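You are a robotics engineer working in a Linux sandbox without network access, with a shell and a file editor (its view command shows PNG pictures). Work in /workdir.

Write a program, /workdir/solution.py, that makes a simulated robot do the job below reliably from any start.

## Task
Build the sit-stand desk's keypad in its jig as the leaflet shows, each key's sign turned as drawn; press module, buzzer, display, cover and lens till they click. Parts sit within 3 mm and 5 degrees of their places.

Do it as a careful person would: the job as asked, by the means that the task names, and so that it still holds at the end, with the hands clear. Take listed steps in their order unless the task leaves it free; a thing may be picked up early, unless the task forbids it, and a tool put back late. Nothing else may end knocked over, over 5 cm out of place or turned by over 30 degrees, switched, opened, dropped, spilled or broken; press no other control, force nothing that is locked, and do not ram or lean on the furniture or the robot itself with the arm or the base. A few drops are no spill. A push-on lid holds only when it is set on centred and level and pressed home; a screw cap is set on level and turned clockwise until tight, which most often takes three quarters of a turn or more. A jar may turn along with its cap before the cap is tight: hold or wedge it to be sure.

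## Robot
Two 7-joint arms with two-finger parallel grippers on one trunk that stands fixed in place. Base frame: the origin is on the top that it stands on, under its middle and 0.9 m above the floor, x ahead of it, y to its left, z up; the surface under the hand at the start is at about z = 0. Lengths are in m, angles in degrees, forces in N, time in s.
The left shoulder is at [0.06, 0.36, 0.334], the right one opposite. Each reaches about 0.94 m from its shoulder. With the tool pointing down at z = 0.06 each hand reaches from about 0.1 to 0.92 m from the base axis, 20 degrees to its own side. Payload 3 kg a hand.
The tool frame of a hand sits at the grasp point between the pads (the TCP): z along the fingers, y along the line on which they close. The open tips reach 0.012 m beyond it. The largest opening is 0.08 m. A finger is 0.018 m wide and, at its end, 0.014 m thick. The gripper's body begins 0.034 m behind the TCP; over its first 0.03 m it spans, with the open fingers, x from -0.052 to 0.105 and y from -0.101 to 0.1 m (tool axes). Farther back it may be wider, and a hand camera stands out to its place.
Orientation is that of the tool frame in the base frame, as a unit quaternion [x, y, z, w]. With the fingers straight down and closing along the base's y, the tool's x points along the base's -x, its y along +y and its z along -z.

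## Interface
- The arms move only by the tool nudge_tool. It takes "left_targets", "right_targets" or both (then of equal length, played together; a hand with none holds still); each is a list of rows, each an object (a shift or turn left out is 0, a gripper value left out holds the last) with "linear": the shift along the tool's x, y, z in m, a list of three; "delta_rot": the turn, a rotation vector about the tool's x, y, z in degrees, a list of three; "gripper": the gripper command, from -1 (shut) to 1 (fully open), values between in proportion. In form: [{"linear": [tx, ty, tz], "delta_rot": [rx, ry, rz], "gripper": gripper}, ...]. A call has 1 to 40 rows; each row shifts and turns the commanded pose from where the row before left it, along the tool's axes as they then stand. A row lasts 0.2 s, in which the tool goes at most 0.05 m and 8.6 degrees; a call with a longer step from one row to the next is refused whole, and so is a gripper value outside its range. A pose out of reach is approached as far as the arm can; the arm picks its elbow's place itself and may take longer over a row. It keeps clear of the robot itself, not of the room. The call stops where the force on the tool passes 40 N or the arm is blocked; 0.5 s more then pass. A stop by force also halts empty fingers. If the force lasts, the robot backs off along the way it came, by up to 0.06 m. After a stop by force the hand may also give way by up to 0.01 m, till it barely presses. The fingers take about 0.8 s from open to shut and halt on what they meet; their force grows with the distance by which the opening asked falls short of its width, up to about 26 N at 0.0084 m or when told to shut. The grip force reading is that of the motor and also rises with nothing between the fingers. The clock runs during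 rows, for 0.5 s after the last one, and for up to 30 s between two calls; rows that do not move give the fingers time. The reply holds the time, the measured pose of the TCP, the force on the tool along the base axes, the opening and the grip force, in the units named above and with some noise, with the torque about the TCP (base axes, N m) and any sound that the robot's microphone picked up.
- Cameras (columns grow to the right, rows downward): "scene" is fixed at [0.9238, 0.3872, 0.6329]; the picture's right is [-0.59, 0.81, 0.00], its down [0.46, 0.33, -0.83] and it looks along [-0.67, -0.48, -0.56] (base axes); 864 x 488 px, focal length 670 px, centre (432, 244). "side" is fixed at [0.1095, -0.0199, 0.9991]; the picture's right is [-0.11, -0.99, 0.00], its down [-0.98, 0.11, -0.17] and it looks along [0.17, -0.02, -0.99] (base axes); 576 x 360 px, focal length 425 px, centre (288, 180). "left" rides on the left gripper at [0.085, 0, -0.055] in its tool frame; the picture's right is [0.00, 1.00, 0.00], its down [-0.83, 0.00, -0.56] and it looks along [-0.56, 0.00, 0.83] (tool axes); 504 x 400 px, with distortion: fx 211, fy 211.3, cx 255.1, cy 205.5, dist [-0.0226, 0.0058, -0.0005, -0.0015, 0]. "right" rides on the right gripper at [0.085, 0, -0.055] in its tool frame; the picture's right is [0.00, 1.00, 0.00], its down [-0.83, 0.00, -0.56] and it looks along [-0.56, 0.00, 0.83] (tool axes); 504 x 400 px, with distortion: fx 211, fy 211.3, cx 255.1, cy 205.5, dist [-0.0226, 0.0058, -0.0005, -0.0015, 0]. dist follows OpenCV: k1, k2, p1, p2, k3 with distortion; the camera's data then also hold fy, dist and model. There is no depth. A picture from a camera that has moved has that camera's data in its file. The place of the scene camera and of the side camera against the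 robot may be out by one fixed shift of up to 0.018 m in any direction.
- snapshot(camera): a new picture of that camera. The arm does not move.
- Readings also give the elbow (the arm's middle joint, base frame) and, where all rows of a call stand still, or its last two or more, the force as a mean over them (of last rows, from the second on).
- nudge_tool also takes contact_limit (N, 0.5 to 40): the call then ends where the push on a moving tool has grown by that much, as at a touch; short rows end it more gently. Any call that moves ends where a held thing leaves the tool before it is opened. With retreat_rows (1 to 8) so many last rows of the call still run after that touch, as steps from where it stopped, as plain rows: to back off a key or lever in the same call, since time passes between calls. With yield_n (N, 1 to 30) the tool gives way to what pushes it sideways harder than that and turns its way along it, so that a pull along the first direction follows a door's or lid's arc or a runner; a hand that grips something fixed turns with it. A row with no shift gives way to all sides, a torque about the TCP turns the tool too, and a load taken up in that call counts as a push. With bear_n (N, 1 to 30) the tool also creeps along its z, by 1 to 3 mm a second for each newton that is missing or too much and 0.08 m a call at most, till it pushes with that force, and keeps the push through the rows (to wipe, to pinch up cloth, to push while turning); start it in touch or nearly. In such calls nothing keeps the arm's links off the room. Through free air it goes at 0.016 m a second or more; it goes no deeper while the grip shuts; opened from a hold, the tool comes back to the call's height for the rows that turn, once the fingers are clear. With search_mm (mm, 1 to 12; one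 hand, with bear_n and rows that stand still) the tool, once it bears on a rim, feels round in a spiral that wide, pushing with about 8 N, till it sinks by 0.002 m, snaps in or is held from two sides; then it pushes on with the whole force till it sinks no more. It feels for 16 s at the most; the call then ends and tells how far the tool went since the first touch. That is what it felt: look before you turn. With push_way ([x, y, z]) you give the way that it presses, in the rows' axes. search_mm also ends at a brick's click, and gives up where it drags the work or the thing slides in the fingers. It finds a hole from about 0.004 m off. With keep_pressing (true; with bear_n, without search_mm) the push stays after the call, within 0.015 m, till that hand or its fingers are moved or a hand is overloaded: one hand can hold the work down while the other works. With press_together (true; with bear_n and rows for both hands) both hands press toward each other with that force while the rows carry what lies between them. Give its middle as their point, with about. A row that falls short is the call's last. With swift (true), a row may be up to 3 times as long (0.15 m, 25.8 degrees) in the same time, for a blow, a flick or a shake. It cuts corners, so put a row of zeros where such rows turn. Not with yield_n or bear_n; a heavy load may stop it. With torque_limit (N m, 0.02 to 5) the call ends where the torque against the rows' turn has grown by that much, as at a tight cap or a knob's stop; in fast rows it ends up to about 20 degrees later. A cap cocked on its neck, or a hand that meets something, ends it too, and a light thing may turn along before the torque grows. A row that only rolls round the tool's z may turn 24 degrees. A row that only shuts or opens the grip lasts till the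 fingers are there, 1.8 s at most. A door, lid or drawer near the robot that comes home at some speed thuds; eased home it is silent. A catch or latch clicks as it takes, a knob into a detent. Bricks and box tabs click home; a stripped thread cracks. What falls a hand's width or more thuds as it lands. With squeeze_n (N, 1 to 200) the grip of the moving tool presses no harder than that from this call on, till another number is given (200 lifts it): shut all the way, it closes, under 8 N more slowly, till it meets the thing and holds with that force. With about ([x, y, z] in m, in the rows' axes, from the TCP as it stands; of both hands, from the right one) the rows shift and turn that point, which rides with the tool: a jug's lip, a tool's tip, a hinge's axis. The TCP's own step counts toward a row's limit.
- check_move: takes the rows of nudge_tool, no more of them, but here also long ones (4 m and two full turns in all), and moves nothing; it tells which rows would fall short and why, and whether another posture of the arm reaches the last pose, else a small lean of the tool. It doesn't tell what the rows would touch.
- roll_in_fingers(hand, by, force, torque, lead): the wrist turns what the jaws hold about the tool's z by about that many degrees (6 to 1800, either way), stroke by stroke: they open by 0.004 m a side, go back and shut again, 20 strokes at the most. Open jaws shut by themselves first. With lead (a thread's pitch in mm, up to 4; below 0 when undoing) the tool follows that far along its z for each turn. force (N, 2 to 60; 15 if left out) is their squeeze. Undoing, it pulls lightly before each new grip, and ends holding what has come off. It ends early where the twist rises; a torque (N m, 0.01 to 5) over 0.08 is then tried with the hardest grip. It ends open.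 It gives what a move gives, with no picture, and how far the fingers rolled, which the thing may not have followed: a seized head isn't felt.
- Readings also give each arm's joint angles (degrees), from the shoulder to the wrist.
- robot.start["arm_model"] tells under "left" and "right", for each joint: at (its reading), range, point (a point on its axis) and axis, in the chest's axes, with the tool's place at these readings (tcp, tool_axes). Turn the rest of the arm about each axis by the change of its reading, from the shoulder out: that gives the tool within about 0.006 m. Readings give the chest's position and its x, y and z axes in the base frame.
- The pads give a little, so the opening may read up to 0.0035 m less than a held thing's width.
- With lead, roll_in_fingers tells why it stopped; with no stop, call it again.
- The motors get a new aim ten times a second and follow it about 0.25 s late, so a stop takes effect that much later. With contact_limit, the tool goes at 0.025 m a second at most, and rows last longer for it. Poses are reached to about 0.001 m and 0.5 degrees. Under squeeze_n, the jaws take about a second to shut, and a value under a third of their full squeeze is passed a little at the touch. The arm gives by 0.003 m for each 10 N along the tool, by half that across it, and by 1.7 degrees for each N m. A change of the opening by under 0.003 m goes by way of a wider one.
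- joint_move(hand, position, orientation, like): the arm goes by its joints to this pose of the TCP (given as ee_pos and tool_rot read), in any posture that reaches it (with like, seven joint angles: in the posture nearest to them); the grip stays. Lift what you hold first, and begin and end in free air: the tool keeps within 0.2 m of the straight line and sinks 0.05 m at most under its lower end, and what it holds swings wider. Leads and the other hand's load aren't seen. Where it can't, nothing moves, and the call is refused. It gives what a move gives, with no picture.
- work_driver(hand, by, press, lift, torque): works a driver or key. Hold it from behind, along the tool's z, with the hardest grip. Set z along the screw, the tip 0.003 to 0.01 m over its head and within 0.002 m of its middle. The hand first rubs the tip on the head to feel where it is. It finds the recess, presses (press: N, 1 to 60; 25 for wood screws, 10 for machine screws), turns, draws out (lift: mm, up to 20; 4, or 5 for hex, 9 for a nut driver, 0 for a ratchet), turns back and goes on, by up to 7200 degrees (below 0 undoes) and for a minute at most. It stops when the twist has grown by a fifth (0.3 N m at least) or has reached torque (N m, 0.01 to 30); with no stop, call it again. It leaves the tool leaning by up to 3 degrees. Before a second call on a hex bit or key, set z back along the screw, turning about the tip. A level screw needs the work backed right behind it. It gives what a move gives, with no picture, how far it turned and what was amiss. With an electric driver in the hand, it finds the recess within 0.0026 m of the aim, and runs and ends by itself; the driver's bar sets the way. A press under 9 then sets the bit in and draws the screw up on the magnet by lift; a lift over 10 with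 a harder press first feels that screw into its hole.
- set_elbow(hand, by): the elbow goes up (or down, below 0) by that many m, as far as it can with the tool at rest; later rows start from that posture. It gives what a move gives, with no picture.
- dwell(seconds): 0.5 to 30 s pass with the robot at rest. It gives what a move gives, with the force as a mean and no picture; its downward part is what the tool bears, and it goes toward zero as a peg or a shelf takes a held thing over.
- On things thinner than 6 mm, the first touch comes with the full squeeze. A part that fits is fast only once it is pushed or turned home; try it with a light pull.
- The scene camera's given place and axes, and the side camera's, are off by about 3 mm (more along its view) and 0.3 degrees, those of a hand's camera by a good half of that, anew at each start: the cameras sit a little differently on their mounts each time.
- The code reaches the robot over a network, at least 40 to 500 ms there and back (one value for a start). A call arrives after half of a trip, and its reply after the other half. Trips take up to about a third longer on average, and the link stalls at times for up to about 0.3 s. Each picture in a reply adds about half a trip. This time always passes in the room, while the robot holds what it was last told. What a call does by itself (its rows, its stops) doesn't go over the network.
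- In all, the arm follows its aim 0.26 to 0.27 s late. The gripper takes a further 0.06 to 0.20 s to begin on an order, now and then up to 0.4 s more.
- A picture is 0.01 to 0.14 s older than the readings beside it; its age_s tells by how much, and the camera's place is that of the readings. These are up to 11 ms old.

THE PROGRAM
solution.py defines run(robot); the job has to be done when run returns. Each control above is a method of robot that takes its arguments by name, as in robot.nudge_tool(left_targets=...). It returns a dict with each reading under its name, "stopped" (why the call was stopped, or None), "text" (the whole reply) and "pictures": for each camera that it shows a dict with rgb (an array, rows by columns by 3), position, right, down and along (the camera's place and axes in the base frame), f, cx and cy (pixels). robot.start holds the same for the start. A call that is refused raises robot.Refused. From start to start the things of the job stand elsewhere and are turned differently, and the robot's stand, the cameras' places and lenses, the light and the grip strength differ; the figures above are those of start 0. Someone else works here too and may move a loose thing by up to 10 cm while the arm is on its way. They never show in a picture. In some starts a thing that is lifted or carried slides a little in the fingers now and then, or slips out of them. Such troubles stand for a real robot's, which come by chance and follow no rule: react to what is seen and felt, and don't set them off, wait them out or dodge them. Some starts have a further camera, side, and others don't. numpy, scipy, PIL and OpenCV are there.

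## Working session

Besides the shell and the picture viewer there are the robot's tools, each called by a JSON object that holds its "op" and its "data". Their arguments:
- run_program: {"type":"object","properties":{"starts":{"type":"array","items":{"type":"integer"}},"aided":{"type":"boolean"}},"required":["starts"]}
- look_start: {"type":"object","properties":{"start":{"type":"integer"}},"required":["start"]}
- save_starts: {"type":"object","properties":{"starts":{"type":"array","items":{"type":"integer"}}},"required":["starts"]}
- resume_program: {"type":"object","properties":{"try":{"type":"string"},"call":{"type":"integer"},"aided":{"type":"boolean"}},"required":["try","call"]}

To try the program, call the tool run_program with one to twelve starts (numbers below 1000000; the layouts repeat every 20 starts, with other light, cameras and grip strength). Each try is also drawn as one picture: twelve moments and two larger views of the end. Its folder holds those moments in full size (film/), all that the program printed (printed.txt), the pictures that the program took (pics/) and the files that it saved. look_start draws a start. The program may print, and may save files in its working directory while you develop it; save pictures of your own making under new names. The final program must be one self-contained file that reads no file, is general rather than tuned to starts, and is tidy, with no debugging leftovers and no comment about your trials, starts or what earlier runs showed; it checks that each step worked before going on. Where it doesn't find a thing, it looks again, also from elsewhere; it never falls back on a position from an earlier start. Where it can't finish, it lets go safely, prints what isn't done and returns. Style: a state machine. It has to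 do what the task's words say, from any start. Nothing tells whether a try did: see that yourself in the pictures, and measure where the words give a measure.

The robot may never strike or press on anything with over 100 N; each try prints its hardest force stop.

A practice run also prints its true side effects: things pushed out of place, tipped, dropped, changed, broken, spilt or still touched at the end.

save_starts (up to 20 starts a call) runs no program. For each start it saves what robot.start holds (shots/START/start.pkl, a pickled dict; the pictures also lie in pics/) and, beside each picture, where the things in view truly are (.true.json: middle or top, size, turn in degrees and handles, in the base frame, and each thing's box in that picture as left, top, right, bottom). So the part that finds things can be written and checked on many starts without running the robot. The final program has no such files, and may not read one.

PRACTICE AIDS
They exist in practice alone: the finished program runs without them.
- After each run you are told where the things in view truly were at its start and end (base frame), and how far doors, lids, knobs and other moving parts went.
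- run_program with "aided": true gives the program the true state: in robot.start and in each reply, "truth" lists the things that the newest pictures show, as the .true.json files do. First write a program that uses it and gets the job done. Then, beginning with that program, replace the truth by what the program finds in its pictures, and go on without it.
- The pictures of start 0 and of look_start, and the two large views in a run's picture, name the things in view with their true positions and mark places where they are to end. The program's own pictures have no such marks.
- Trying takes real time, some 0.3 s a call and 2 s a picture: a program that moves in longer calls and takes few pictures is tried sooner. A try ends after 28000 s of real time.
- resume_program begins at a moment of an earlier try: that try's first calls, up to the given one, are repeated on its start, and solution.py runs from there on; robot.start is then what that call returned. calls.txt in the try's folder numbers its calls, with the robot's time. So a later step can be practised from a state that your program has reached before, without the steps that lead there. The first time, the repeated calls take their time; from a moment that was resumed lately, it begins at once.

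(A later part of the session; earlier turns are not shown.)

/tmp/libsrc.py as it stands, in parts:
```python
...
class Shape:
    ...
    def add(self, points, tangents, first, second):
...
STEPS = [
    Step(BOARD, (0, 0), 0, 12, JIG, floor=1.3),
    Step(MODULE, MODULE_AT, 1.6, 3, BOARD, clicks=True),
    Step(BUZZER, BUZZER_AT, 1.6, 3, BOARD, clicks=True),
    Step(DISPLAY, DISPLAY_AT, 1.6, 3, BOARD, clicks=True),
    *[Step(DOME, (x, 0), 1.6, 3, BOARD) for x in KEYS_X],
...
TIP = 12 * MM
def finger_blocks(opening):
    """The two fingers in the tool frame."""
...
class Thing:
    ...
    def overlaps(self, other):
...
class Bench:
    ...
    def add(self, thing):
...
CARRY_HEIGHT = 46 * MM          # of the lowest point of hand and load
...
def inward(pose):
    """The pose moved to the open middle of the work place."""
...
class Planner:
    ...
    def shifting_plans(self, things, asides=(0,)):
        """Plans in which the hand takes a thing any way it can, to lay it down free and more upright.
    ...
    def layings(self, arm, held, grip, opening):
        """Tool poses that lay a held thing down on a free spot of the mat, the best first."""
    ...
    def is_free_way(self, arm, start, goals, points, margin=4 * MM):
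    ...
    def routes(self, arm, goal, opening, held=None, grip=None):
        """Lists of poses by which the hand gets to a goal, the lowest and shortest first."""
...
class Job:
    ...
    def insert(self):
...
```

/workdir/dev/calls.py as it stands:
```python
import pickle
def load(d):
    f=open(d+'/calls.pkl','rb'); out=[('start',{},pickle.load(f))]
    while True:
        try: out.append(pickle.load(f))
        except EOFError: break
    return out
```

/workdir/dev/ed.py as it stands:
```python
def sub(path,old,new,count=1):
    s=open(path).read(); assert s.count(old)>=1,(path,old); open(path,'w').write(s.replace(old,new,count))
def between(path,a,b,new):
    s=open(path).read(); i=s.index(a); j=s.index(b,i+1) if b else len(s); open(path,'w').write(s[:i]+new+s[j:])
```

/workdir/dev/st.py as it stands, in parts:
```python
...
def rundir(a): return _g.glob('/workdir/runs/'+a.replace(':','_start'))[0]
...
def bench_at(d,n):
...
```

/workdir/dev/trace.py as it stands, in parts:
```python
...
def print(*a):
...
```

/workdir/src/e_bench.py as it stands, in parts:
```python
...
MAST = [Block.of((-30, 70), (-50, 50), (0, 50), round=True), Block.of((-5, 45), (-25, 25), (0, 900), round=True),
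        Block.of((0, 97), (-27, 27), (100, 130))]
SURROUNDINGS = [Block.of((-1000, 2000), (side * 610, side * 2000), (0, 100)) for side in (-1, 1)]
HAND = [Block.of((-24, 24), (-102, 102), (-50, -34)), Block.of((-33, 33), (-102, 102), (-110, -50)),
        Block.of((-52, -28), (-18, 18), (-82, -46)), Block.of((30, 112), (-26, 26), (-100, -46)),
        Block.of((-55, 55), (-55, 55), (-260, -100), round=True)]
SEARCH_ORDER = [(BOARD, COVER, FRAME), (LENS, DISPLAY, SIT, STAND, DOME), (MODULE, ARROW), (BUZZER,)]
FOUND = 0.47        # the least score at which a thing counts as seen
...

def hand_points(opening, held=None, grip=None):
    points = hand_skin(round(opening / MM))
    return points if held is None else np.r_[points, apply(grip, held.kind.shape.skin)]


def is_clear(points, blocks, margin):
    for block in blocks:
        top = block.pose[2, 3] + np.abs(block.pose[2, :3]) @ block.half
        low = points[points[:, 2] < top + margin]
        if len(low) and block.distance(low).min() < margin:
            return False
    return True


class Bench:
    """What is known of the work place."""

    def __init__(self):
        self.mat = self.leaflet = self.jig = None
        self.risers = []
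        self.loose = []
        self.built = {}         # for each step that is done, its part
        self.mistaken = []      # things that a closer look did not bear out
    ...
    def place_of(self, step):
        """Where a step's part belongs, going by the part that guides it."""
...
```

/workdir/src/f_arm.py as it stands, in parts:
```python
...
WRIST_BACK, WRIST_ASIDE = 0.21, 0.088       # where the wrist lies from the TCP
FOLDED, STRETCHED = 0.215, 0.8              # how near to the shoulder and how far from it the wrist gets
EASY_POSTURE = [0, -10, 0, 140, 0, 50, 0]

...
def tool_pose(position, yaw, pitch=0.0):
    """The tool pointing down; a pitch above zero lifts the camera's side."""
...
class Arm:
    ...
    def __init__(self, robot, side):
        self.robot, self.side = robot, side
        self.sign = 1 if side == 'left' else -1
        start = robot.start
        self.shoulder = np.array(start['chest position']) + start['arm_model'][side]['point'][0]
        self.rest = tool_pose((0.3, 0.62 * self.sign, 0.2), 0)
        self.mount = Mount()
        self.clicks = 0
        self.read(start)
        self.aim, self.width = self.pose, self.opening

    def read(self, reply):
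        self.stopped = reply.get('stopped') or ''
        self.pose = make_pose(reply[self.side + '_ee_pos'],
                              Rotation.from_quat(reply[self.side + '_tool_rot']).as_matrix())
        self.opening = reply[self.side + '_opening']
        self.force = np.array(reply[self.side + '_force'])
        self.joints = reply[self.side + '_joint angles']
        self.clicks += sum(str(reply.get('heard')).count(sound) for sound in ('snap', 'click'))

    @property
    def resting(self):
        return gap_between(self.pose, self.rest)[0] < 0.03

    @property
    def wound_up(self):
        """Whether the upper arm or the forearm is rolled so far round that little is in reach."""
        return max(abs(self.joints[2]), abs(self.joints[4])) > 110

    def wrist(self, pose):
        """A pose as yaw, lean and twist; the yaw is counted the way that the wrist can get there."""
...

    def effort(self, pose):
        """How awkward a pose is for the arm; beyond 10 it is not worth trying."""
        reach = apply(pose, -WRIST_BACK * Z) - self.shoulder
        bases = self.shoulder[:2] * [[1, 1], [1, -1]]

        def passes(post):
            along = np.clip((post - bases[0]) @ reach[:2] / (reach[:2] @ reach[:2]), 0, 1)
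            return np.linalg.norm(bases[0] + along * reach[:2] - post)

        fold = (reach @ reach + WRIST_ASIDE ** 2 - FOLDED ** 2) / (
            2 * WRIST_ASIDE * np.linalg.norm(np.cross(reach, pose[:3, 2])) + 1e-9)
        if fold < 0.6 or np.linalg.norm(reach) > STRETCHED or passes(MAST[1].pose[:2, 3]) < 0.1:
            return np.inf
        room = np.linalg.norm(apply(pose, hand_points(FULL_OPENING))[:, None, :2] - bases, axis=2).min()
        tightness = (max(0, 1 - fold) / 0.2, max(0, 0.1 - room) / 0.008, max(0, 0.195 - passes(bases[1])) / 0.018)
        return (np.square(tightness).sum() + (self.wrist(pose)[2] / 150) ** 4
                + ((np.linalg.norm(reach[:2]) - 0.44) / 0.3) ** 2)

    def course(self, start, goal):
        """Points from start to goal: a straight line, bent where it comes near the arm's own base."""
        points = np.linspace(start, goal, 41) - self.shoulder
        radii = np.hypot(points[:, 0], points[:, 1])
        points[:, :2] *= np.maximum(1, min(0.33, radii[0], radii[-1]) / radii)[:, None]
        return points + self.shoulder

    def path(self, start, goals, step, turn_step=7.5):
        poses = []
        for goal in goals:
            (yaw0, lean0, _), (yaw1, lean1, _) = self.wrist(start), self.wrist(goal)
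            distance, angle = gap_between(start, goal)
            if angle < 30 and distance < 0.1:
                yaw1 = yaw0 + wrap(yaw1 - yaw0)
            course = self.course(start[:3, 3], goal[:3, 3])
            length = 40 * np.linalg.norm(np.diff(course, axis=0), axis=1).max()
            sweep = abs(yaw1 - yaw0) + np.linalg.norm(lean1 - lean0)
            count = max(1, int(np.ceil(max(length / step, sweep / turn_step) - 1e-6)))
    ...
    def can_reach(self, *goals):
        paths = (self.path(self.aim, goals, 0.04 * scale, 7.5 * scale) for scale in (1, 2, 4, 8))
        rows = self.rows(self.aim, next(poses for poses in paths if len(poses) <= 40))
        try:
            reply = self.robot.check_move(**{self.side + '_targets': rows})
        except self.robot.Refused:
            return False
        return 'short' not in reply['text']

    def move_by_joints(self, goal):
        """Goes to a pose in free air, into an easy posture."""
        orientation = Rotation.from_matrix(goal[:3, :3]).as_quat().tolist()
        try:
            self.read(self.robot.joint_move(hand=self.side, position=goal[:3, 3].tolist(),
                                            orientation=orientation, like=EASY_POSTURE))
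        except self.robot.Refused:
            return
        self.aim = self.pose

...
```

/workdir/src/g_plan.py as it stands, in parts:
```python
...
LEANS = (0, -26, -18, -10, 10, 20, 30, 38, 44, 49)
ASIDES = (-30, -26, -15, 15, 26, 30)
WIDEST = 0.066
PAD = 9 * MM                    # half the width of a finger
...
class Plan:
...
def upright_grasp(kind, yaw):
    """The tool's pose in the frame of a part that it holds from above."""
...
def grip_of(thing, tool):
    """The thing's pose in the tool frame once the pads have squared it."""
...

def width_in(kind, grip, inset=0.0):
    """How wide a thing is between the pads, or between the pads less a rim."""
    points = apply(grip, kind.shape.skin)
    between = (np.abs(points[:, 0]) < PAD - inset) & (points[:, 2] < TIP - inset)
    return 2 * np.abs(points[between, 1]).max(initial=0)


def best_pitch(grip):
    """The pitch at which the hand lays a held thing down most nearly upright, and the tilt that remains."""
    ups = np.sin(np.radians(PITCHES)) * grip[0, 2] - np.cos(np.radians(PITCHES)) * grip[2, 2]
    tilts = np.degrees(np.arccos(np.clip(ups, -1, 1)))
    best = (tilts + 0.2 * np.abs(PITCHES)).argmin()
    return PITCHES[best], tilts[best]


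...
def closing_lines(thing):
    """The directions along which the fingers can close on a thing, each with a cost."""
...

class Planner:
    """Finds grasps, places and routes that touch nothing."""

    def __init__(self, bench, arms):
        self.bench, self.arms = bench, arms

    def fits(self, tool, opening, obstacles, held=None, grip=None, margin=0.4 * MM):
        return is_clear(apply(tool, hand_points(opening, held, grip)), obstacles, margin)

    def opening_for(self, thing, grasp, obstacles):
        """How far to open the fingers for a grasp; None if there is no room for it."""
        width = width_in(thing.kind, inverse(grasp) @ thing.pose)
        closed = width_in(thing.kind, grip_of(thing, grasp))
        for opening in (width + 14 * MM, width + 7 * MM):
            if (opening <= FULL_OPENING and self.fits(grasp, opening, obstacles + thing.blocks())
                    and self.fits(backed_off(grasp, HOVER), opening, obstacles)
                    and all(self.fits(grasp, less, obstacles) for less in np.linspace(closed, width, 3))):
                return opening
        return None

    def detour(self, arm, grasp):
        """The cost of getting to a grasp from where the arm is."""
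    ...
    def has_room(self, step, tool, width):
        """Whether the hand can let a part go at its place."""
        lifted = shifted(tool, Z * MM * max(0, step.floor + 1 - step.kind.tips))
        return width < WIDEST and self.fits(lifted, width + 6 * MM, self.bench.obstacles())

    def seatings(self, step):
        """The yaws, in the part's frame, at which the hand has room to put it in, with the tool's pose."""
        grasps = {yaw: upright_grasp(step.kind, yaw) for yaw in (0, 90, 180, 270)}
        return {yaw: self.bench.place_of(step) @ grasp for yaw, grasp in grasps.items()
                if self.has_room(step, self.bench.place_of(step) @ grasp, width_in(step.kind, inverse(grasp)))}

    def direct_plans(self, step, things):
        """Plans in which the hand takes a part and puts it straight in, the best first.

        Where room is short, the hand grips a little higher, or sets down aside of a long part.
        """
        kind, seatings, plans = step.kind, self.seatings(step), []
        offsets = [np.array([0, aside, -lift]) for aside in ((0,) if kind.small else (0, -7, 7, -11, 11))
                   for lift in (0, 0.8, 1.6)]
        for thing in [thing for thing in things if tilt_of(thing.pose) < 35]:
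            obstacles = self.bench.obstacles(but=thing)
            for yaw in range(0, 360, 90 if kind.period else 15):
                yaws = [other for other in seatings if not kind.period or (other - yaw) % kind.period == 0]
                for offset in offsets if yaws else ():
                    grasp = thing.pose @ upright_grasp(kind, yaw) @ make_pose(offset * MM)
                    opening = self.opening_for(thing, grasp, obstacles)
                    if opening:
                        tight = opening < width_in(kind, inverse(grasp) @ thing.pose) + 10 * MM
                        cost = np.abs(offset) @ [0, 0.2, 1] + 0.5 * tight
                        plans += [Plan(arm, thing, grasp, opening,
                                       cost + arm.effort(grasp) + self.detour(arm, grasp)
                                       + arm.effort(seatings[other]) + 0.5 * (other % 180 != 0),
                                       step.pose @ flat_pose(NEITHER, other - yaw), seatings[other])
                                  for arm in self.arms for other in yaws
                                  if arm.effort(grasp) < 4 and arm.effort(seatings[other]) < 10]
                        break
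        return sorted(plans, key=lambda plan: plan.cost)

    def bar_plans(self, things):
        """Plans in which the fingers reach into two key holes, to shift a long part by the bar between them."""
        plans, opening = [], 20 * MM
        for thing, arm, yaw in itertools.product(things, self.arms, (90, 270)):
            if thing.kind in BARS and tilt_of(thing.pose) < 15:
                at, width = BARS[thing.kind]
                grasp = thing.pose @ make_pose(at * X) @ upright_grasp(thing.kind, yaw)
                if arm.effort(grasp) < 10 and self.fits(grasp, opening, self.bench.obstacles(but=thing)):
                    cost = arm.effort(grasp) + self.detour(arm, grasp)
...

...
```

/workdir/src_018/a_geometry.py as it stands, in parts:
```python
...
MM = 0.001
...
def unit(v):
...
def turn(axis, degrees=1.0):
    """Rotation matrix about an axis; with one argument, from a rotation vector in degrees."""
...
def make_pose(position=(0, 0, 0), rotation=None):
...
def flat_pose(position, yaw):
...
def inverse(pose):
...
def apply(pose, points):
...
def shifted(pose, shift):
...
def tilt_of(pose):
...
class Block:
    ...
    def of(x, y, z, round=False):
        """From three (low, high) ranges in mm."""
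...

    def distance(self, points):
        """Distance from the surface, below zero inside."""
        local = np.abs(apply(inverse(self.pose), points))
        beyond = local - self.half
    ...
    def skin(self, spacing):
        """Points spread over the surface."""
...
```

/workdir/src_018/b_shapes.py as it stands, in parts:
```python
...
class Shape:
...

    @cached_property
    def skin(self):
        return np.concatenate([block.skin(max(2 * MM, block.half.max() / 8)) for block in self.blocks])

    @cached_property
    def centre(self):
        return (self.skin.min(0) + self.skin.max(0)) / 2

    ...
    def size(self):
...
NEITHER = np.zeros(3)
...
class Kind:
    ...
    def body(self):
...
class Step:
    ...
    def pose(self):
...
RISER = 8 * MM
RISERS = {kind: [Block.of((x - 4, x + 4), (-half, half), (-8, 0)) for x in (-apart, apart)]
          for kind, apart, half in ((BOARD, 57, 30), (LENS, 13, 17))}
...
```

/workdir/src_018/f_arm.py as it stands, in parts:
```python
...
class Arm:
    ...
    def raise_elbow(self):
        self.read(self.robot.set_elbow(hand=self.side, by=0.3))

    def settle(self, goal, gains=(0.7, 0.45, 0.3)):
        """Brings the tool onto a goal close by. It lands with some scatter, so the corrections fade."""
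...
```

```bash
cd /workdir && rm -rf src_020 && cp -r src src_020 && cat > /tmp/e1.py <<'E'
exec(open('/workdir/dev/ed.py').read())
g='/workdir/src/a_geometry.py'
sub(g,'''    def distance(self, points):
        """Distance from the surface, below zero inside."""''','''    @cached_property
    def bounds(self):
        reach = np.abs(self.pose[:3, :3]) @ self.half
        return self.pose[:3, 3] - reach, self.pose[:3, 3] + reach

    def distance(self, points):
        """Distance from the surface, below zero inside."""''')
b='/workdir/src/b_shapes.py'
sub(b,'''    @property
    def small(self):''','''    @cached_property
    def sides(self):
        """Points over the faces that the pads may touch."""
        return self.body.skin(max(0.8 * MM, self.body.half.max() / 25))

    @property
    def small(self):''')
e='/workdir/src/e_bench.py'
sub(e,'Block.of((0, 97), (-27, 27), (100, 130))]','Block.of((0, 90), (-27, 27), (100, 130))]')
sub(e,'''SEARCH_ORDER =''','''KEEP_OFF = [97] * 6 + [92, 89, 101, 84, 100]        # mm between a base's axis and each block of fingers and hand
SEARCH_ORDER =''')
sub(e,'''def hand_points(opening''','''@cache
def keep_offs(opening_mm):
    """Points over the hand, and how far each of them stays from the axis of an arm's base."""
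    skins = [block.skin(15 * MM) for block in finger_blocks(opening_mm * MM) + HAND]
    return np.concatenate(skins), np.repeat(KEEP_OFF, [len(skin) for skin in skins]) * MM


def hand_points(opening''')
between(e,'def is_clear(','class Bench','''def is_clear(points, blocks, margin):
    points = points[np.argsort(points[:, 2])]
    for block in blocks:
        low, high = block.bounds
        near = points[:np.searchsorted(points[:, 2], high[2] + margin)]
        near = near[((near > low - margin) & (near < high + margin)).all(1)]
        if len(near) and block.distance(near).min() < margin:
            return False
    return True


''')
f='/workdir/src/f_arm.py'
between(f,'    def effort(self','    def course(','''    def effort(self, pose):
        """How awkward it is for the arm to work at a pose and to rise from it; beyond 10 it is not worth trying."""
        reach = apply(pose, -WRIST_BACK * Z) - self.shoulder
        risen = reach + Z * np.clip(-reach[2], 0, 0.05)

        def passes(post):
            along = np.clip((post - self.bases[0]) @ reach[:2] / (reach[:2] @ reach[:2]), 0, 1)
            return np.linalg.norm(self.bases[0] + along * reach[:2] - post)

        fold = (risen @ risen + WRIST_ASIDE ** 2 - FOLDED ** 2) / (
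            2 * WRIST_ASIDE * np.sqrt(risen @ risen - (risen @ pose[:3, 2]) ** 2 + 1e-9))
        if fold < 0.5 or np.linalg.norm(reach) > STRETCHED or passes(MAST[1].pose[:2, 3]) < 0.1:
            return np.inf
        tightness = (max(0, 1.1 - fold) / 0.18, max(0, 0.195 - passes(self.bases[1])) / 0.018)
        return (np.square(tightness).sum() + (self.wrist(pose)[2] / 150) ** 4
                + ((np.linalg.norm(reach[:2]) - 0.44) / 0.3) ** 2)

    def crowding(self, pose, opening):
        """A cost like the effort, for a hand that comes near the base of either arm."""
        base = self.bases[np.linalg.norm(self.bases - pose[:2, 3], axis=1).argmin()]
        if np.linalg.norm(pose[:2, 3] - base) > 0.26:
            return 0.0
        points, least = keep_offs(round(opening / MM))
        room = (np.linalg.norm(apply(pose, points)[:, :2] - base, axis=1) - least).min()
        return (max(0, 6 * MM - room) / (3 * MM)) ** 2

    def strain(self, pose, opening):
        return self.effort(pose) + self.crowding(pose, opening)

    def roomy(self, pose):
        """The pose, moved so far from the arm's own base that the hand is free to rise and to turn."""
        away = (apply(pose, -WRIST_BACK * Z) - self.shoulder) * [1, 1, 0]
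        return shifted(pose, unit(away) * max(0, ROOMY - np.linalg.norm(away)))

''')
sub(f,'''EASY_POSTURE =''','''ROOMY = 0.35                                # how far from the base the wrist turns freely
EASY_POSTURE =''')
sub(f,'''        self.rest = tool_pose(''','''        self.bases = self.shoulder[:2] * [[1, 1], [1, -1]]
        self.rest = tool_pose(''')
sub(f,'min(0.33, radii[0], radii[-1])','min(ROOMY, radii[0], radii[-1])')
sub(f,'''        try:
            self.read(self.robot.joint_move(''','''        try:
            self.read(self.robot.set_elbow(hand=self.side, by=0.3))
            self.read(self.robot.joint_move(''')
sub(f,'''        except self.robot.Refused:
            return
        self.aim = self.pose''','''        except self.robot.Refused as refusal:
            print(f'The {self.side} arm keeps its posture: {refusal}')
        self.aim = self.pose''')

p='/workdir/src/g_plan.py'
sub(p,'''ASIDES = (-30, -26, -15, 15, 26, 30)
''','''DEPTHS = (6, 8.5, 10, 11.2, 12.2, 13)       # mm from a thing's middle back to the TCP
SLIPS = (-6, -3, 3, 6)                      # mm by which the pads may sit off a small thing's middle
SLIPS_LONG = (0, -15, 15, -30, 30, -45, 45)
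ASIDES = (-30, -26, -15, 15, 26, 30)
''')
between(p,'def width_in(','def best_pitch','''def width_in(kind, grip):
    """How wide a thing is between the pads."""
    points = apply(grip, kind.shape.skin)
    between = (np.abs(points[:, 0]) < PAD) & (points[:, 2] < TIP)
    return 2 * np.abs(points[between, 1]).max(initial=0)


def bite_in(kind, grip):
    """How far inside their rims both pads touch a thing."""
    x, y, z = apply(grip, kind.sides).T
    inside = np.minimum(PAD - np.abs(x), TIP - z)
    return min(inside[y > y.max() - 0.1 * MM].max(), inside[y < y.min() + 0.1 * MM].max())


''')
sub(p,'''class Planner:''','''def holds_on(thing, slips):
    """The tool poses in which the pads close on a thing, each with a cost for how well that works."""
    kind = thing.kind
    point = apply(thing.pose, kind.body.pose[:3, 3])
    floor = apply(thing.pose, kind.shape.skin)[:, 2].min() - RISER * (kind in RISERS)
    for (line, cost), sign, pitch in itertools.product(closing_lines(thing), (1, -1), LEANS if kind.small else (0,)):
        across = sign * line
        along = turn(across, pitch) @ unit(across * across[2] - Z)
        front = np.cross(across, along)
        middle = make_pose(point + 0.8 * PAD * front * front[2], np.c_[front, across, along])
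        grip = grip_of(thing, middle)
        laying, tilt = best_pitch(grip)
        cost += max(0, tilt - 15) / 5 + (abs(pitch) + abs(laying)) / 60
        for slip, depth in itertools.product(slips, DEPTHS):
            shift = np.array([slip, 0, -depth]) * MM
            grasp = middle @ make_pose(shift)
            if grasp[2, 3] + TIP * along[2] - PAD * abs(front[2]) > floor - 2 * MM:
                bite = bite_in(kind, shifted(grip, -shift)) / MM
                if bite > 1.2:
                    yield cost + max(0, 3.5 - bite) + depth / 50 + abs(slip) / 30, grasp


class Planner:''')
sub(p,'for opening in (width + 14 * MM, width + 7 * MM):','for opening in width + np.array([14, 7, 4]) * MM:')
between(p,'    def seatings(','    def bar_plans','''    def seatings(self, step):
        """The tool poses in which the hand has room to put a part in, by yaw and slip on the part."""
        kind, place = step.kind, self.bench.place_of(step)
        if any(thing.overlaps(Thing(kind, place)) for thing in self.bench.loose):
            return {}
        grasps = {(yaw, slip): upright_grasp(kind, yaw) @ make_pose(slip * MM * X)
                  for yaw in (0, 90, 180, 270) for slip in ((0, -3, 3) if kind.small else SLIPS_LONG)}
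        return {key: place @ grasp for key, grasp in grasps.items()
                if self.has_room(step, place @ grasp, width_in(kind, inverse(grasp)))}

    def direct_plans(self, step, things, seatings):
        """Plans in which the hand takes a part and puts it straight in, the best first.

        Where room is short, the hand grips a little higher or off the middle, or sets down aside of a long part.
        """
        kind, options = step.kind, []
        efforts = {(arm, key): arm.effort(tool) for arm in self.arms for key, tool in seatings.items()}
        offsets = list(itertools.product((0,) if kind.small else (0, -7, 7, -11, 11), (0, 0.8, 1.6)))
        upright = [thing for thing in things if tilt_of(thing.pose) < 35]
        for thing, yaw, (arm, (other, slip)) in itertools.product(
                upright, range(0, 360, 90 if kind.period else 15), efforts):
            if (other - yaw) % (kind.period or 1) == 0 and efforts[arm, (other, slip)] < 10:
                grasp = thing.pose @ upright_grasp(kind, yaw) @ make_pose(slip * MM * X)
                cost = efforts[arm, (other, slip)] + 0.5 * (other % 180 != 0) + 12 * abs(slip) * MM / kind.shape.size[0]
                strain = arm.strain(grasp, width_in(kind, inverse(grasp) @ thing.pose) + 10 * MM)
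                if strain < 4:
                    plan = Plan(arm, thing, grasp, 0, cost + strain,
                                step.pose @ flat_pose(NEITHER, other - yaw), seatings[other, slip])
                    options += [plan.off_by(aside, lift) for aside, lift in offsets]
        return self.with_room(options)

    def with_room(self, plans):
        """The plans for whose grasp there is room, the best first; one that is tight waits for its turn."""
        obstacles = {thing: self.bench.obstacles(but=thing) for thing in {plan.thing for plan in plans}}
        queue = sorted(plans, key=lambda plan: plan.cost + self.detour(plan.arm, plan.grasp))
        tight = []
        for plan in queue:
            while tight and tight[0].cost < plan.cost - 0.5:
                yield tight.pop(0)
            plan.opening = self.opening_for(plan.thing, plan.grasp, obstacles[plan.thing])
            if plan.opening:
                yield plan
        yield from tight

''')
E
echo
```

```text
(no output)
```

```bash
cd /workdir && python3 - <<'E'
s=open('/tmp/e1.py').read()
i=s.index("between(p,'    def seatings(',")
s=s[:i]+r'''
between(p,'    def seatings(','    def bar_plans',"""    def seatings(self, step):
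        \"\"\"The tool poses in which the hand has room to put a part in, by their yaw and slip on the part.\"\"\"
        kind, place = step.kind, self.bench.place_of(step)
        if any(thing.overlaps(Thing(kind, place)) for thing in self.bench.loose):
            return {}
        grasps = {(yaw, slip): upright_grasp(kind, yaw, slip)
                  for yaw in (0, 90, 180, 270) for slip in ((0, -3, 3) if kind.small else SLIPS_LONG)}
        return {key: place @ grasp for key, grasp in grasps.items()
                if self.has_room(step, place @ grasp, width_in(kind, inverse(grasp)))}

    def with_room(self, plans, spares=(14, 7)):
        \"\"\"Those of the plans for whose grasp there is room, the best first.\"\"\"
        obstacles = {thing: self.bench.obstacles(but=thing) for thing in self.bench.loose}
        for plan in sorted(plans, key=lambda plan: plan.cost):
            plan.opening = self.opening_for(plan.thing, plan.grasp, obstacles[plan.thing], spares)
            if plan.opening:
                yield plan

    def direct_plans(self, step, things, seatings):
        \"\"\"Plans in which the hand takes a part and puts it straight in.

        Where room is short, the hand grips a little higher or off the middle, or sets down aside of a long part.
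        \"\"\"
        kind, plans = step.kind, []
        offsets = [np.array([0, aside, -lift]) for aside in ((0,) if kind.small else (0, -7, 7, -11, 11))
                   for lift in (0, 0.8, 1.6)]
        for arm in self.arms:
            efforts = {key: arm.effort(tool) for key, tool in seatings.items()}
            for thing, yaw, slip in itertools.product([thing for thing in things if tilt_of(thing.pose) < 35],
                                                      range(0, 360, 90 if kind.period else 15),
                                                      {slip for _, slip in seatings}):
                grasp = thing.pose @ upright_grasp(kind, yaw, slip)
                strain = arm.strain(grasp, kind.shape.size[1] + 10 * MM)
                cost = strain + self.detour(arm, grasp) + abs(slip) / (2.5 if kind.small else 15)
                plans += [Plan(arm, thing, grasp @ make_pose(offset * MM),
                               cost + efforts[other, slip] + 0.5 * (other % 180 != 0) + np.abs(offset) @ [0, 0.2, 1],
                               seat=step.pose @ flat_pose(NEITHER, other - yaw), seating=seatings[other, slip])
                          for other in (0, 90, 180, 270) if strain < 4 and (other - yaw) % (kind.period or 1) == 0
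                          and efforts.get((other, slip), np.inf) < 10 for offset in offsets]
        return self.with_room(plans)

""")
sub(p,"""    def opening_for(self, thing, grasp, obstacles):""","""    def opening_for(self, thing, grasp, obstacles, spares):""")
sub(p,'np.array([14, 7, 4]) * MM','np.array(spares) * MM')
between(p,'def upright_grasp','def grip_of',"""def upright_grasp(kind, yaw, slip=0):
    \"\"\"The tool's pose in the frame of a part that it holds from above, some mm off its middle.\"\"\"
    return tool_pose((0, 0, kind.tips * MM + TIP), yaw) @ make_pose(slip * MM * X)


""")
between(p,'    opening: float ','    seat: np',"""    cost: float
    opening: float = 0                  # of the fingers as they come down
""")
sub(p,'Plan(arm, thing, grasp, opening, cost, bar=width)','Plan(arm, thing, grasp, cost, opening, bar=width)')
between(p,'    def shifting_plans(','    def layings(',"""    def shifting_plans(self, things, slips=(0,), asides=(0,), spares=(14, 7)):
        \"\"\"Plans in which the hand takes a thing any way it can, to lay it down free and more upright.

        With the hand set aside of the thing (mm), one finger sweeps it to the middle as the fingers close.
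        \"\"\"
        plans = []
        for thing in things:
            for (cost, hold), aside in itertools.product(holds_on(thing, slips if thing.kind.small else SLIPS_LONG), asides):
                grasp = hold @ make_pose(aside * MM * Y)
                opening = thing.kind.shape.size[1] + (2 * abs(aside) + spares[0]) * MM
                for arm in self.arms:
                    strain = arm.strain(grasp, opening)
                    if strain < 10:
                        plans.append(Plan(arm, thing, grasp, cost + strain + abs(aside) / 15 + self.detour(arm, grasp)))
        yield from self.with_room(plans, spares)

""")
between(p,'    def routes(',None,"""    def routes(self, arm, goal, opening, held=None, grip=None):
        \"\"\"Lists of poses by which the hand gets to a goal, the lowest and shortest first.\"\"\"
        points = hand_points(opening, held, grip)

        def raised(pose, height):
            return shifted(pose, Z * max(0, height - apply(pose, points)[:, 2].min()))

        for height in CARRY_HEIGHT + np.array([0, 0.03, 0.09]) + 0.02 * (held is not None and not held.kind.small):
            first, last = raised(arm.aim, height), raised(goal, height)
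            ways = [[first, *by_way, last]
                    for by_way in ([], [inward(first)], [inward(last)], [inward(first), inward(last)])]
            if not all(np.array_equal(arm.roomy(pose), pose) for pose in (first, last)):
                ways.insert(0, [raised(arm.aim, LEAST_HEIGHT), arm.roomy(first), arm.roomy(last), raised(goal, LEAST_HEIGHT)])
            for way in ways:
                if self.is_free_way(arm, way[0], way[1:], points):
                    yield [*way, goal]
""")
sub(p,"PITCHES =","LEAST_HEIGHT = 34 * MM          # the same, where the arm has no room to rise\nPITCHES =")
'''
open('/tmp/e1.py','w').write(s)
E
python3 /tmp/e1.py && cat > dev/q2.py <<'E'
# plans offline: python3 dev/q2.py 020:37 172 'radio module' [index]
exec(open('/workdir/dev/st.py').read())
def desc(p):
    g=grip_of(p.thing,p.grasp); a=p.arm
    c=apply(inverse(p.grasp)@p.thing.pose,p.thing.kind.body.pose[:3,3])*1e3
    yaw,lean,_=a.wrist(p.grasp); pitch=lean@turn(Z,yaw)@Y
    return '%s %s c%.1f e%.1f cr%.1f yaw%.0f p%.0f o%.0f at%s bite%.1f lay%s'%(a.side[0],p.thing.kind.name[:8],p.cost,a.effort(p.grasp),a.crowding(p.grasp,p.opening),yaw,pitch,p.opening*1e3,np.round(c,1),bite_in(p.thing.kind,g)*1e3,np.round(best_pitch(g)))
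def show(name,plans,n=3):
    t=time.time(); L=list(itertools.islice(plans,n)); print(' ',name,'%.1fs'%(time.time()-t))
    for p in L: print('      ',desc(p))
    return L
if __name__=='__main__':
  for arg in sys.argv[1:]:
    a,n,name,*idx=arg.split(','); b,arms=bench_at(rundir(a),int(n)); pl=Planner(b,arms)
    things=[t for t in b.loose if name in t.kind.name]
    if idx: things=[things[int(i)] for i in idx]
    step=next(s for s in STEPS if s.kind is things[0].kind and s not in b.built)
    print(arg,[np.round(t.centre*1e3) for t in things]); t=time.time(); S=pl.seatings(step); print('  seatings',sorted(S),'%.1fs'%(time.time()-t))
    t=time.time(); P=pl.direct_plans(step,things,S); print('  %.1fs'%(time.time()-t),end='')
    if show('direct',P) : continue
    show('shift',pl.shifting_plans(things))
    if not things[0].kind.small: continue
    show('slips',pl.shifting_plans(things,SLIPS,(0,),(14,7,4)))
    show('aside',pl.shifting_plans(things,(0,)+SLIPS,ASIDES,(7,)))
E
python3 dev/q2.py 020:36,102,board 020:38,126,board 020:37,160,module 018:25,160,module 018:25,160,dome,0
```

```text
020:36,102,board [array([380., 135.,  18.])]
  seatings [(0, -45), (0, -30), (0, -15), (0, 30), (0, 45), (180, -45), (180, -30), (180, 15), (180, 30), (180, 45), (270, -45)] 0.0s
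  0.0s  direct 0.0s
       l circuit  c1.9 e0.0 cr0.0 yaw-90 p-0 o64 at[15.   0.  10.2] bite2.6 lay[0. 0.]
       r circuit  c2.2 e0.2 cr0.0 yaw90 p0 o64 at[-15.    0.   10.2] bite2.6 lay[0. 0.]
       l circuit  c2.7 e0.0 cr0.0 yaw-90 p-0 o64 at[15.  0. 11.] bite1.8 lay[0. 0.]
020:38,126,board [array([430., 184.,  18.])]
  seatings [(0, -45), (0, -30), (0, -15), (0, 0), (0, 15), (0, 30), (0, 45), (90, -45), (180, -45), (180, -30), (180, -15), (180, 0), (180, 15), (180, 30), (180, 45), (270, -45), (270, 45)] 0.0s
  0.0s  direct 0.0s
       l circuit  c1.9 e0.0 cr0.0 yaw-90 p0 o64 at[15.  -0.  10.2] bite2.6 lay[0. 0.]
       r circuit  c2.5 e0.5 cr0.0 yaw90 p-0 o64 at[-15.    0.   10.2] bite2.6 lay[0. 0.]
       l circuit  c2.7 e0.0 cr0.0 yaw-90 p0 o64 at[15. -0. 11.] bite1.8 lay[0. 0.]
020:37,160,module [array([485., -25.,   5.])]
  seatings [(0, -3), (0, 0), (0, 3), (90, -3), (90, 0), (90, 3), (180, -3), (180, 0), (180, 3), (270, -3), (270, 0), (270, 3)] 0.0s
  0.0s  direct 0.0s
       r radio mo c2.7 e0.2 cr0.0 yaw7 p0 o32 at[ 3.   0.  11.3] bite4.9 lay[0. 0.]
       r radio mo c2.9 e0.2 cr0.0 yaw7 p0 o32 at[ 3.   0.  11.3] bite4.9 lay[0. 0.]
       l radio mo c2.9 e0.4 cr0.0 yaw7 p0 o32 at[ 3.   0.  11.3] bite4.9 lay[0. 0.]
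018:25,160,module [array([488., 201.,   5.])]
  seatings [(0, -3), (0, 0), (0, 3), (90, -3), (90, 0), (90, 3), (180, -3), (180, 0), (180, 3), (270, -3), (270, 0), (270, 3)] 0.0s
  0.0s  direct 0.1s
  shift 0.8s
  slips 4.1s
  aside 14.2s
018:25,160,dome,0 [array([487., 233.,   6.])]
  seatings [(0, -3), (0, 0), (0, 3), (90, -3), (90, 0), (90, 3), (180, -3), (180, 0), (180, 3), (270, -3), (270, 0), (270, 3)] 0.0s
  0.1s  direct 1.1s
  shift 1.8s
  slips 8.3s
       l key dome c4.2 e0.1 cr0.0 yaw-15 p30 o23 at[-9.6  0.  13. ] bite1.6 lay[30.  0.]
       r key dome c5.8 e1.6 cr0.0 yaw-15 p30 o23 at[-9.6  0.  13. ] bite1.6 lay[30.  0.]
  aside 25.5s
       l key dome c5.2 e0.1 cr0.0 yaw-15 p30 o53 at[ -9.6 -15.   13. ] bite1.6 lay[30.  0.]
       r key dome c6.9 e1.7 cr0.0 yaw-15 p30 o53 at[ -9.6 -15.   13. ] bite1.6 lay[30.  0.]
```

```bash
cd /workdir && python3 - <<'E'
exec(open('/workdir/dev/ed.py').read())
sub('/workdir/src/g_plan.py','return width < WIDEST and self.fits(lifted','return 0 < width < WIDEST and self.fits(lifted')
E
(python3 dev/q2.py 018:30,324,buzzer 020:33,156,module 020:36,102,buzzer 020:33,156,dome,0 > /tmp/o1.txt &  python3 dev/q2.py 020:33,156,dome,1 020:33,156,dome,2 020:33,156,dome,3 020:33,156,buzzer 018:30,324,display >/tmp/o2.txt; wait); cat /tmp/o1.txt /tmp/o2.txt | grep -v seatings
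```

```text
018:30,324,buzzer [array([156., 398.,  14.])]
  0.0s  direct 0.0s
  shift 0.3s
  slips 1.0s
  aside 6.4s
020:33,156,module [array([156., 299.,  14.])]
  0.0s  direct 0.0s
  shift 0.2s
  slips 0.5s
  aside 3.4s
020:36,102,buzzer [array([164., 279.,  14.])]
  0.0s  direct 0.0s
  shift 0.4s
       r buzzer c2.5 e0.3 cr0.0 yaw135 p-26 o25 at[ 3.2 -0.  11.2] bite5.4 lay[-26.   0.]
       r buzzer c2.5 e0.3 cr0.0 yaw135 p-26 o25 at[ 3.2 -0.  12.2] bite4.4 lay[-26.   0.]
       r buzzer c2.5 e0.3 cr0.0 yaw135 p-26 o25 at[ 3.2 -0.  13. ] bite3.6 lay[-26.   0.]
  slips 1.2s
       r buzzer c2.6 e0.2 cr0.0 yaw105 p-26 o25 at[-2.8 -0.  13. ] bite3.5 lay[-26.   0.]
       r buzzer c2.6 e0.2 cr0.1 yaw120 p-26 o25 at[ 0.2 -0.  13. ] bite3.5 lay[-26.   0.]
       r buzzer c2.6 e0.3 cr0.0 yaw135 p-26 o25 at[ 0.2  0.  12.2] bite4.4 lay[-26.   0.]
  aside 8.1s
       r buzzer c3.3 e0.3 cr0.0 yaw105 p-18 o48 at[-0.8 15.  13. ] bite3.6 lay[-18.   0.]
       r buzzer c3.3 e0.3 cr0.1 yaw105 p-18 o48 at[-0.8 15.  12.2] bite4.4 lay[-18.   0.]
       r buzzer c3.4 e0.3 cr0.1 yaw105 p-18 o48 at[-0.8 15.  11.2] bite5.4 lay[-18.   0.]
020:33,156,dome,0 [array([170., 444.,  14.])]
  0.0s  direct 0.0s
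  shift 0.3s
       l key dome c2.6 e0.3 cr0.0 yaw30 p44 o30 at[-5.   0.  11.2] bite4.2 lay[44.  0.]
       l key dome c2.7 e0.2 cr0.0 yaw30 p49 o30 at[-5.4  0.  11.2] bite4.0 lay[48.  1.]
       l key dome c2.7 e0.2 cr0.0 yaw15 p49 o30 at[-5.4  0.  11.2] bite3.5 lay[48.  1.]
  slips 0.9s
       l key dome c2.7 e0.3 cr0.0 yaw30 p44 o30 at[-8.  0. 10.] bite3.8 lay[44.  0.]
       l key dome c2.7 e0.3 cr0.0 yaw30 p44 o30 at[-8.   0.   8.5] bite4.3 lay[44.  0.]
       l key dome c2.7 e0.3 cr0.0 yaw45 p44 o30 at[-8.  0. 10.] bite4.0 lay[44.  0.]
  aside 5.5s
       l key dome c3.6 e0.3 cr0.0 yaw15 p44 o53 at[ -5.  -15.   11.2] bite3.7 lay[44.  0.]
       l key dome c3.6 e0.3 cr0.0 yaw30 p44 o53 at[-5.  15.  11.2] bite4.2 lay[44.  0.]
       l key dome c3.6 e0.3 cr0.0 yaw45 p44 o53 at[-5.  15.  11.2] bite4.0 lay[44.  0.]
020:33,156,dome,1 [array([182., 351.,  14.])]
  0.0s  direct 0.0s
  shift 0.3s
       l key dome c3.1 e0.3 cr0.3 yaw-0 p49 o30 at[-5.4 -0.  11.2] bite3.8 lay[48.  1.]
       l key dome c3.6 e0.3 cr0.1 yaw-0 p49 o30 at[-5.4 -0.  12.2] bite2.8 lay[48.  1.]
       l key dome c4.2 e0.3 cr1.5 yaw-15 p49 o30 at[-5.4  0.  11.2] bite3.5 lay[48.  1.]
  slips 0.9s
       l key dome c4.6 e0.3 cr0.9 yaw-0 p49 o30 at[-8.4 -0.  12.2] bite2.8 lay[48.  1.]
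       l key dome c4.7 e0.3 cr1.5 yaw-0 p49 o30 at[-8.4  0.  11.2] bite3.2 lay[48.  1.]
       l key dome c5.0 e0.3 cr0.6 yaw-0 p49 o30 at[-8.4 -0.  13. ] bite2.0 lay[48.  1.]
  aside 5.9s
       l key dome c4.0 e0.3 cr0.3 yaw-0 p49 o53 at[ -5.4 -15.   11.2] bite3.8 lay[48.  1.]
       l key dome c4.1 e0.3 cr0.3 yaw-0 p49 o53 at[-5.4 15.  11.2] bite3.8 lay[48.  1.]
       l key dome c4.4 e0.4 cr0.4 yaw30 p49 o53 at[-5.4 15.  11.2] bite4.0 lay[48.  1.]
020:33,156,dome,2 [array([120., 114.,   5.])]
  0.0s  direct 0.0s
  shift 0.7s
       r key dome c21.1 e0.1 cr0.0 yaw179 p-18 o30 at[ 2.2 -0.  11.2] bite4.4 lay[ 50. 108.]
       r key dome c21.2 e0.1 cr0.0 yaw179 p-18 o30 at[ 2.2 -0.  12.2] bite3.4 lay[ 50. 108.]
       r key dome c21.4 e0.1 cr0.0 yaw194 p-18 o23 at[ 2.2  0.  11.2] bite4.3 lay[ 50. 109.]
  slips 2.4s
       r key dome c21.2 e0.1 cr0.0 yaw179 p-18 o30 at[ 5.2 -0.  10. ] bite5.1 lay[ 50. 108.]
       r key dome c21.2 e0.1 cr0.0 yaw179 p-18 o30 at[ 5.2 -0.  11.2] bite4.4 lay[ 50. 108.]
       r key dome c21.3 e0.1 cr0.0 yaw179 p-18 o30 at[ 5.2 -0.  12.2] bite3.4 lay[ 50. 108.]
  aside 12.2s
       r key dome c22.0 e0.0 cr0.0 yaw164 p-18 o53 at[ 5.2 15.  11.2] bite4.3 lay[ 50. 107.]
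       r key dome c22.1 e0.0 cr0.0 yaw164 p-18 o53 at[ 2.2 15.  12.2] bite3.3 lay[ 50. 107.]
       r key dome c22.2 e0.0 cr0.0 yaw164 p-18 o53 at[ 5.2 15.  12.2] bite3.3 lay[ 50. 107.]
020:33,156,dome,3 [array([122.,  63.,   5.])]
  0.0s  direct 0.0s
  shift 0.6s
       r key dome c20.6 e0.0 cr0.0 yaw180 p-18 o30 at[ 2.2  0.  10. ] bite5.6 lay[ 50. 106.]
       r key dome c20.6 e0.0 cr0.0 yaw180 p-18 o30 at[ 2.2 -0.  11.2] bite4.4 lay[ 50. 106.]
       r key dome c20.6 e0.0 cr0.0 yaw195 p-18 o30 at[ 2.2  0.  10. ] bite5.5 lay[ 50. 106.]
  slips 2.2s
       r key dome c20.6 e0.0 cr0.0 yaw180 p-18 o30 at[5.2 0.  8.5] bite6.0 lay[ 50. 106.]
       r key dome c20.7 e0.0 cr0.0 yaw180 p-18 o30 at[ 5.2  0.  10. ] bite5.3 lay[ 50. 106.]
       r key dome c20.7 e0.0 cr0.0 yaw180 p-18 o30 at[ 5.2  0.  11.2] bite4.4 lay[ 50. 106.]
  aside 12.6s
       r key dome c21.6 e0.0 cr0.0 yaw195 p-18 o53 at[  2.2 -15.   10. ] bite5.5 lay[ 50. 106.]
       r key dome c21.6 e0.0 cr0.0 yaw195 p-18 o53 at[  2.2 -15.   11.2] bite4.3 lay[ 50. 106.]
       l key dome c21.7 e0.2 cr0.0 yaw-165 p-18 o53 at[  2.2 -15.   10. ] bite5.5 lay[ 50. 106.]
020:33,156,buzzer [array([225., 354.,  14.])]
  0.0s  direct 0.0s
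       r buzzer c6.4 e3.7 cr0.0 yaw150 p0 o25 at[-3.  -0.  10.8] bite5.9 lay[0. 0.]
       r buzzer c6.4 e3.7 cr0.0 yaw165 p0 o25 at[-3.  -0.  10.8] bite5.9 lay[0. 0.]
       r buzzer c6.4 e3.8 cr0.0 yaw180 p0 o25 at[-3.  -0.  10.8] bite5.9 lay[0. 0.]
018:30,324,display [array([166., 248.,  11.])]
  0.0s  direct 0.0s
  shift 0.3s
       r display c3.0 e0.4 cr0.0 yaw106 p-10 o39 at[ 1.3 -0.  12.2] bite5.3 lay[-12.   0.]
       r display c3.0 e0.4 cr0.0 yaw106 p-10 o39 at[ 1.3  0.  13. ] bite4.6 lay[-12.   0.]
       r display c3.1 e0.2 cr0.0 yaw106 p-18 o39 at[ 2.2 -0.  13. ] bite4.9 lay[-20.   0.]
  slips 1.1s
       r display c3.0 e0.3 cr0.0 yaw106 p-10 o39 at[-1.7  0.  12.2] bite5.8 lay[-12.   0.]
       r display c3.0 e0.3 cr0.0 yaw106 p-10 o39 at[-1.7  0.  13. ] bite5.2 lay[-12.   0.]
       r display c3.1 e0.2 cr0.0 yaw106 p-10 o39 at[-4.7  0.  13. ] bite5.7 lay[-12.   0.]
  aside 6.3s
       r display c3.9 e0.3 cr0.0 yaw106 p-10 o62 at[ 1.3 15.  12.2] bite5.3 lay[-12.   0.]
       r display c3.9 e0.3 cr0.0 yaw106 p-10 o62 at[ 1.3 15.  13. ] bite4.6 lay[-12.   0.]
       r display c4.0 e0.2 cr0.0 yaw106 p-10 o62 at[-1.7 15.  12.2] bite5.8 lay[-12.   0.]
```

```bash
cd /workdir && cat > dev/q3.py <<'E'
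exec(open('/workdir/dev/q2.py').read().split("if __name__")[0])
for arg in sys.argv[1:]:
    a,n,name,*idx=arg.split(','); b,arms=bench_at(rundir(a),int(n)); pl=Planner(b,arms)
    th=[t for t in b.loose if name in t.kind.name][int(idx[0]) if idx else 0]
    L=[]
    for (cost,hold),aside in itertools.product(holds_on(th,(0,-3,-6,-9,3,6,9)),(0,-15,15,-30,30)):
        g=hold@make_pose(aside*MM*Y); op=width_in(th.kind,inverse(g)@th.pose)+7*MM
        for arm in arms:
            cr=arm.crowding(g,op)
            if cr<40: L.append(Plan(arm,th,g,cost+cr+min(arm.effort(g),20),op))
    L.sort(key=lambda p:p.cost); seen=set()
    for p in L:
        y,lean,_=p.arm.wrist(p.grasp); k=(round(y%360/5),round(np.linalg.norm(lean)/4),p.arm.side)
        if k in seen: continue
        seen.add(k)
        pts,least=keep_offs(round(p.opening/MM)); r=np.linalg.norm(apply(p.grasp,pts)[:,:2]-(0.06,0.36),axis=1)-least
        print(desc(p),'room %.1f at'%(r.min()*1e3),np.round(pts[r.argmin()]*1e3)); why(b,apply(p.grasp,hand_points(p.opening)),th)
        if len(seen)>=6: break
E
python3 dev/q3.py 020:33,156,module 018:30,324,buzzer
```

```text
r radio mo c2.0 e0.4 cr0.2 yaw124 p-26 o85 at[-5.8 30.  13. ] bite5.4 lay[-26.   0.] room 4.5 at [-52.  18. -46.]
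    hits mat [ 286.  148. -991.] [ 139.  310. 1000.] by -1.2 at [235. 337.   8.]
    hits 12 [200. 150.  12.] [114.  38.   4.] by -1.8 at [232. 190.  11.]
    hits 16 [290. 185.  14.] [68. 24.  6.] by -5.9 at [275. 229.  15.]
    hits 37 [225. 354.  14.] [7. 7. 6.] by -2.3 at [226. 350.  16.]
l radio mo c3.6 e0.3 cr1.4 yaw-56 p49 o85 at[ -2.4 -30.   13. ] bite5.9 lay[48.  1.] room 2.4 at [  9. -56.  12.]
    hits mat [ 286.  148. -991.] [ 139.  310. 1000.] by 0.1 at [230. 344.   9.]
    hits 12 [200. 150.  12.] [114.  38.   4.] by -1.5 at [207. 241.  10.]
    hits 15 [200. 150.  16.] [101.  25.   1.] by -0.7 at [210. 249.  16.]
    hits 37 [225. 354.  14.] [7. 7. 6.] by -2.0 at [226. 350.  18.]
r radio mo c5.7 e2.3 cr1.4 yaw304 p49 o85 at[ -2.4 -30.   13. ] bite5.9 lay[48.  1.] room 2.4 at [  9. -56.  12.]
    hits mat [ 286.  148. -991.] [ 139.  310. 1000.] by 0.1 at [230. 344.   9.]
    hits 12 [200. 150.  12.] [114.  38.   4.] by -1.5 at [207. 241.  10.]
    hits 15 [200. 150.  16.] [101.  25.   1.] by -0.7 at [210. 249.  16.]
    hits 37 [225. 354.  14.] [7. 7. 6.] by -2.0 at [226. 350.  18.]
l radio mo c10.2 e0.3 cr4.0 yaw-38 p49 o88 at[ -2.4 -30.   13. ] bite5.9 lay[48.  1.] room -0.1 at [112. -26. -46.]
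    hits mat [ 286.  148. -991.] [ 139.  310. 1000.] by 0.1 at [147. 279.   9.]
    hits 12 [200. 150.  12.] [114.  38.   4.] by -1.5 at [222. 259.  10.]
    hits 37 [225. 354.  14.] [7. 7. 6.] by -1.4 at [223. 358.  18.]
r radio mo c10.6 e0.4 cr9.0 yaw124 p-18 o85 at[-6.8 30.  13. ] bite4.8 lay[-18.   0.] room -3.1 at [-52.  18. -46.]
    hits 37 [225. 354.  14.] [7. 7. 6.] by -1.8 at [226. 349.  15.]
r radio mo c11.0 e0.5 cr5.1 yaw142 p-26 o88 at[-5.8 30.  13. ] bite5.4 lay[-26.   0.] room -0.9 at [-52.  18. -46.]
    hits mat [ 286.  148. -991.] [ 139.  310. 1000.] by -1.2 at [221. 360.   8.]
    hits 16 [290. 185.  14.] [68. 24.  6.] by -5.9 at [274. 246.  15.]
    hits 37 [225. 354.  14.] [7. 7. 6.] by -3.3 at [223. 356.  16.]
l buzzer c15.1 e0.3 cr11.8 yaw0 p49 o78 at[  0.6 -30.   13. ] bite2.6 lay[48.  1.] room -4.4 at [112. -26. -46.]
    hits mat [ 286.  100. -991.] [ 310.  140. 1000.] by -1.7 at [164. 389.   7.]
l buzzer c16.8 e0.4 cr13.4 yaw45 p49 o78 at[ 0.6 30.  13. ] bite2.7 lay[48.  1.] room -5.1 at [ 9. 53. 12.]
    hits mat [ 286.  100. -991.] [ 310.  140. 1000.] by -1.7 at [210. 354.   7.]
l buzzer c23.8 e0.4 cr20.4 yaw30 p49 o78 at[ 0.6 30.  13. ] bite2.6 lay[48.  1.] room -7.7 at [112.  26. -46.]
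    hits mat [ 286.  100. -991.] [ 310.  140. 1000.] by -1.7 at [197. 341.   7.]
r buzzer c24.0 e1.6 cr19.5 yaw165 p-26 o78 at[-5.8 30.  13. ] bite2.1 lay[-26.   0.] room -7.4 at [-9. 53. 12.]
    hits mat [ 286.  100. -991.] [ 310.  140. 1000.] by -0.8 at [164. 372.   8.]
l buzzer c25.2 e0.3 cr21.8 yaw15 p49 o78 at[  0.6 -30.   13. ] bite2.5 lay[48.  1.] room -8.1 at [112. -26. -46.]
    hits mat [ 286.  100. -991.] [ 310.  140. 1000.] by -1.7 at [166. 391.   7.]
l buzzer c30.0 e0.6 cr26.4 yaw-15 p49 o78 at[  0.6 -30.   13. ] bite2.5 lay[48.  1.] room -9.5 at [  9. -53.  12.]
    hits mat [ 286.  100. -991.] [ 310.  140. 1000.] by -1.7 at [157. 374.   7.]
```

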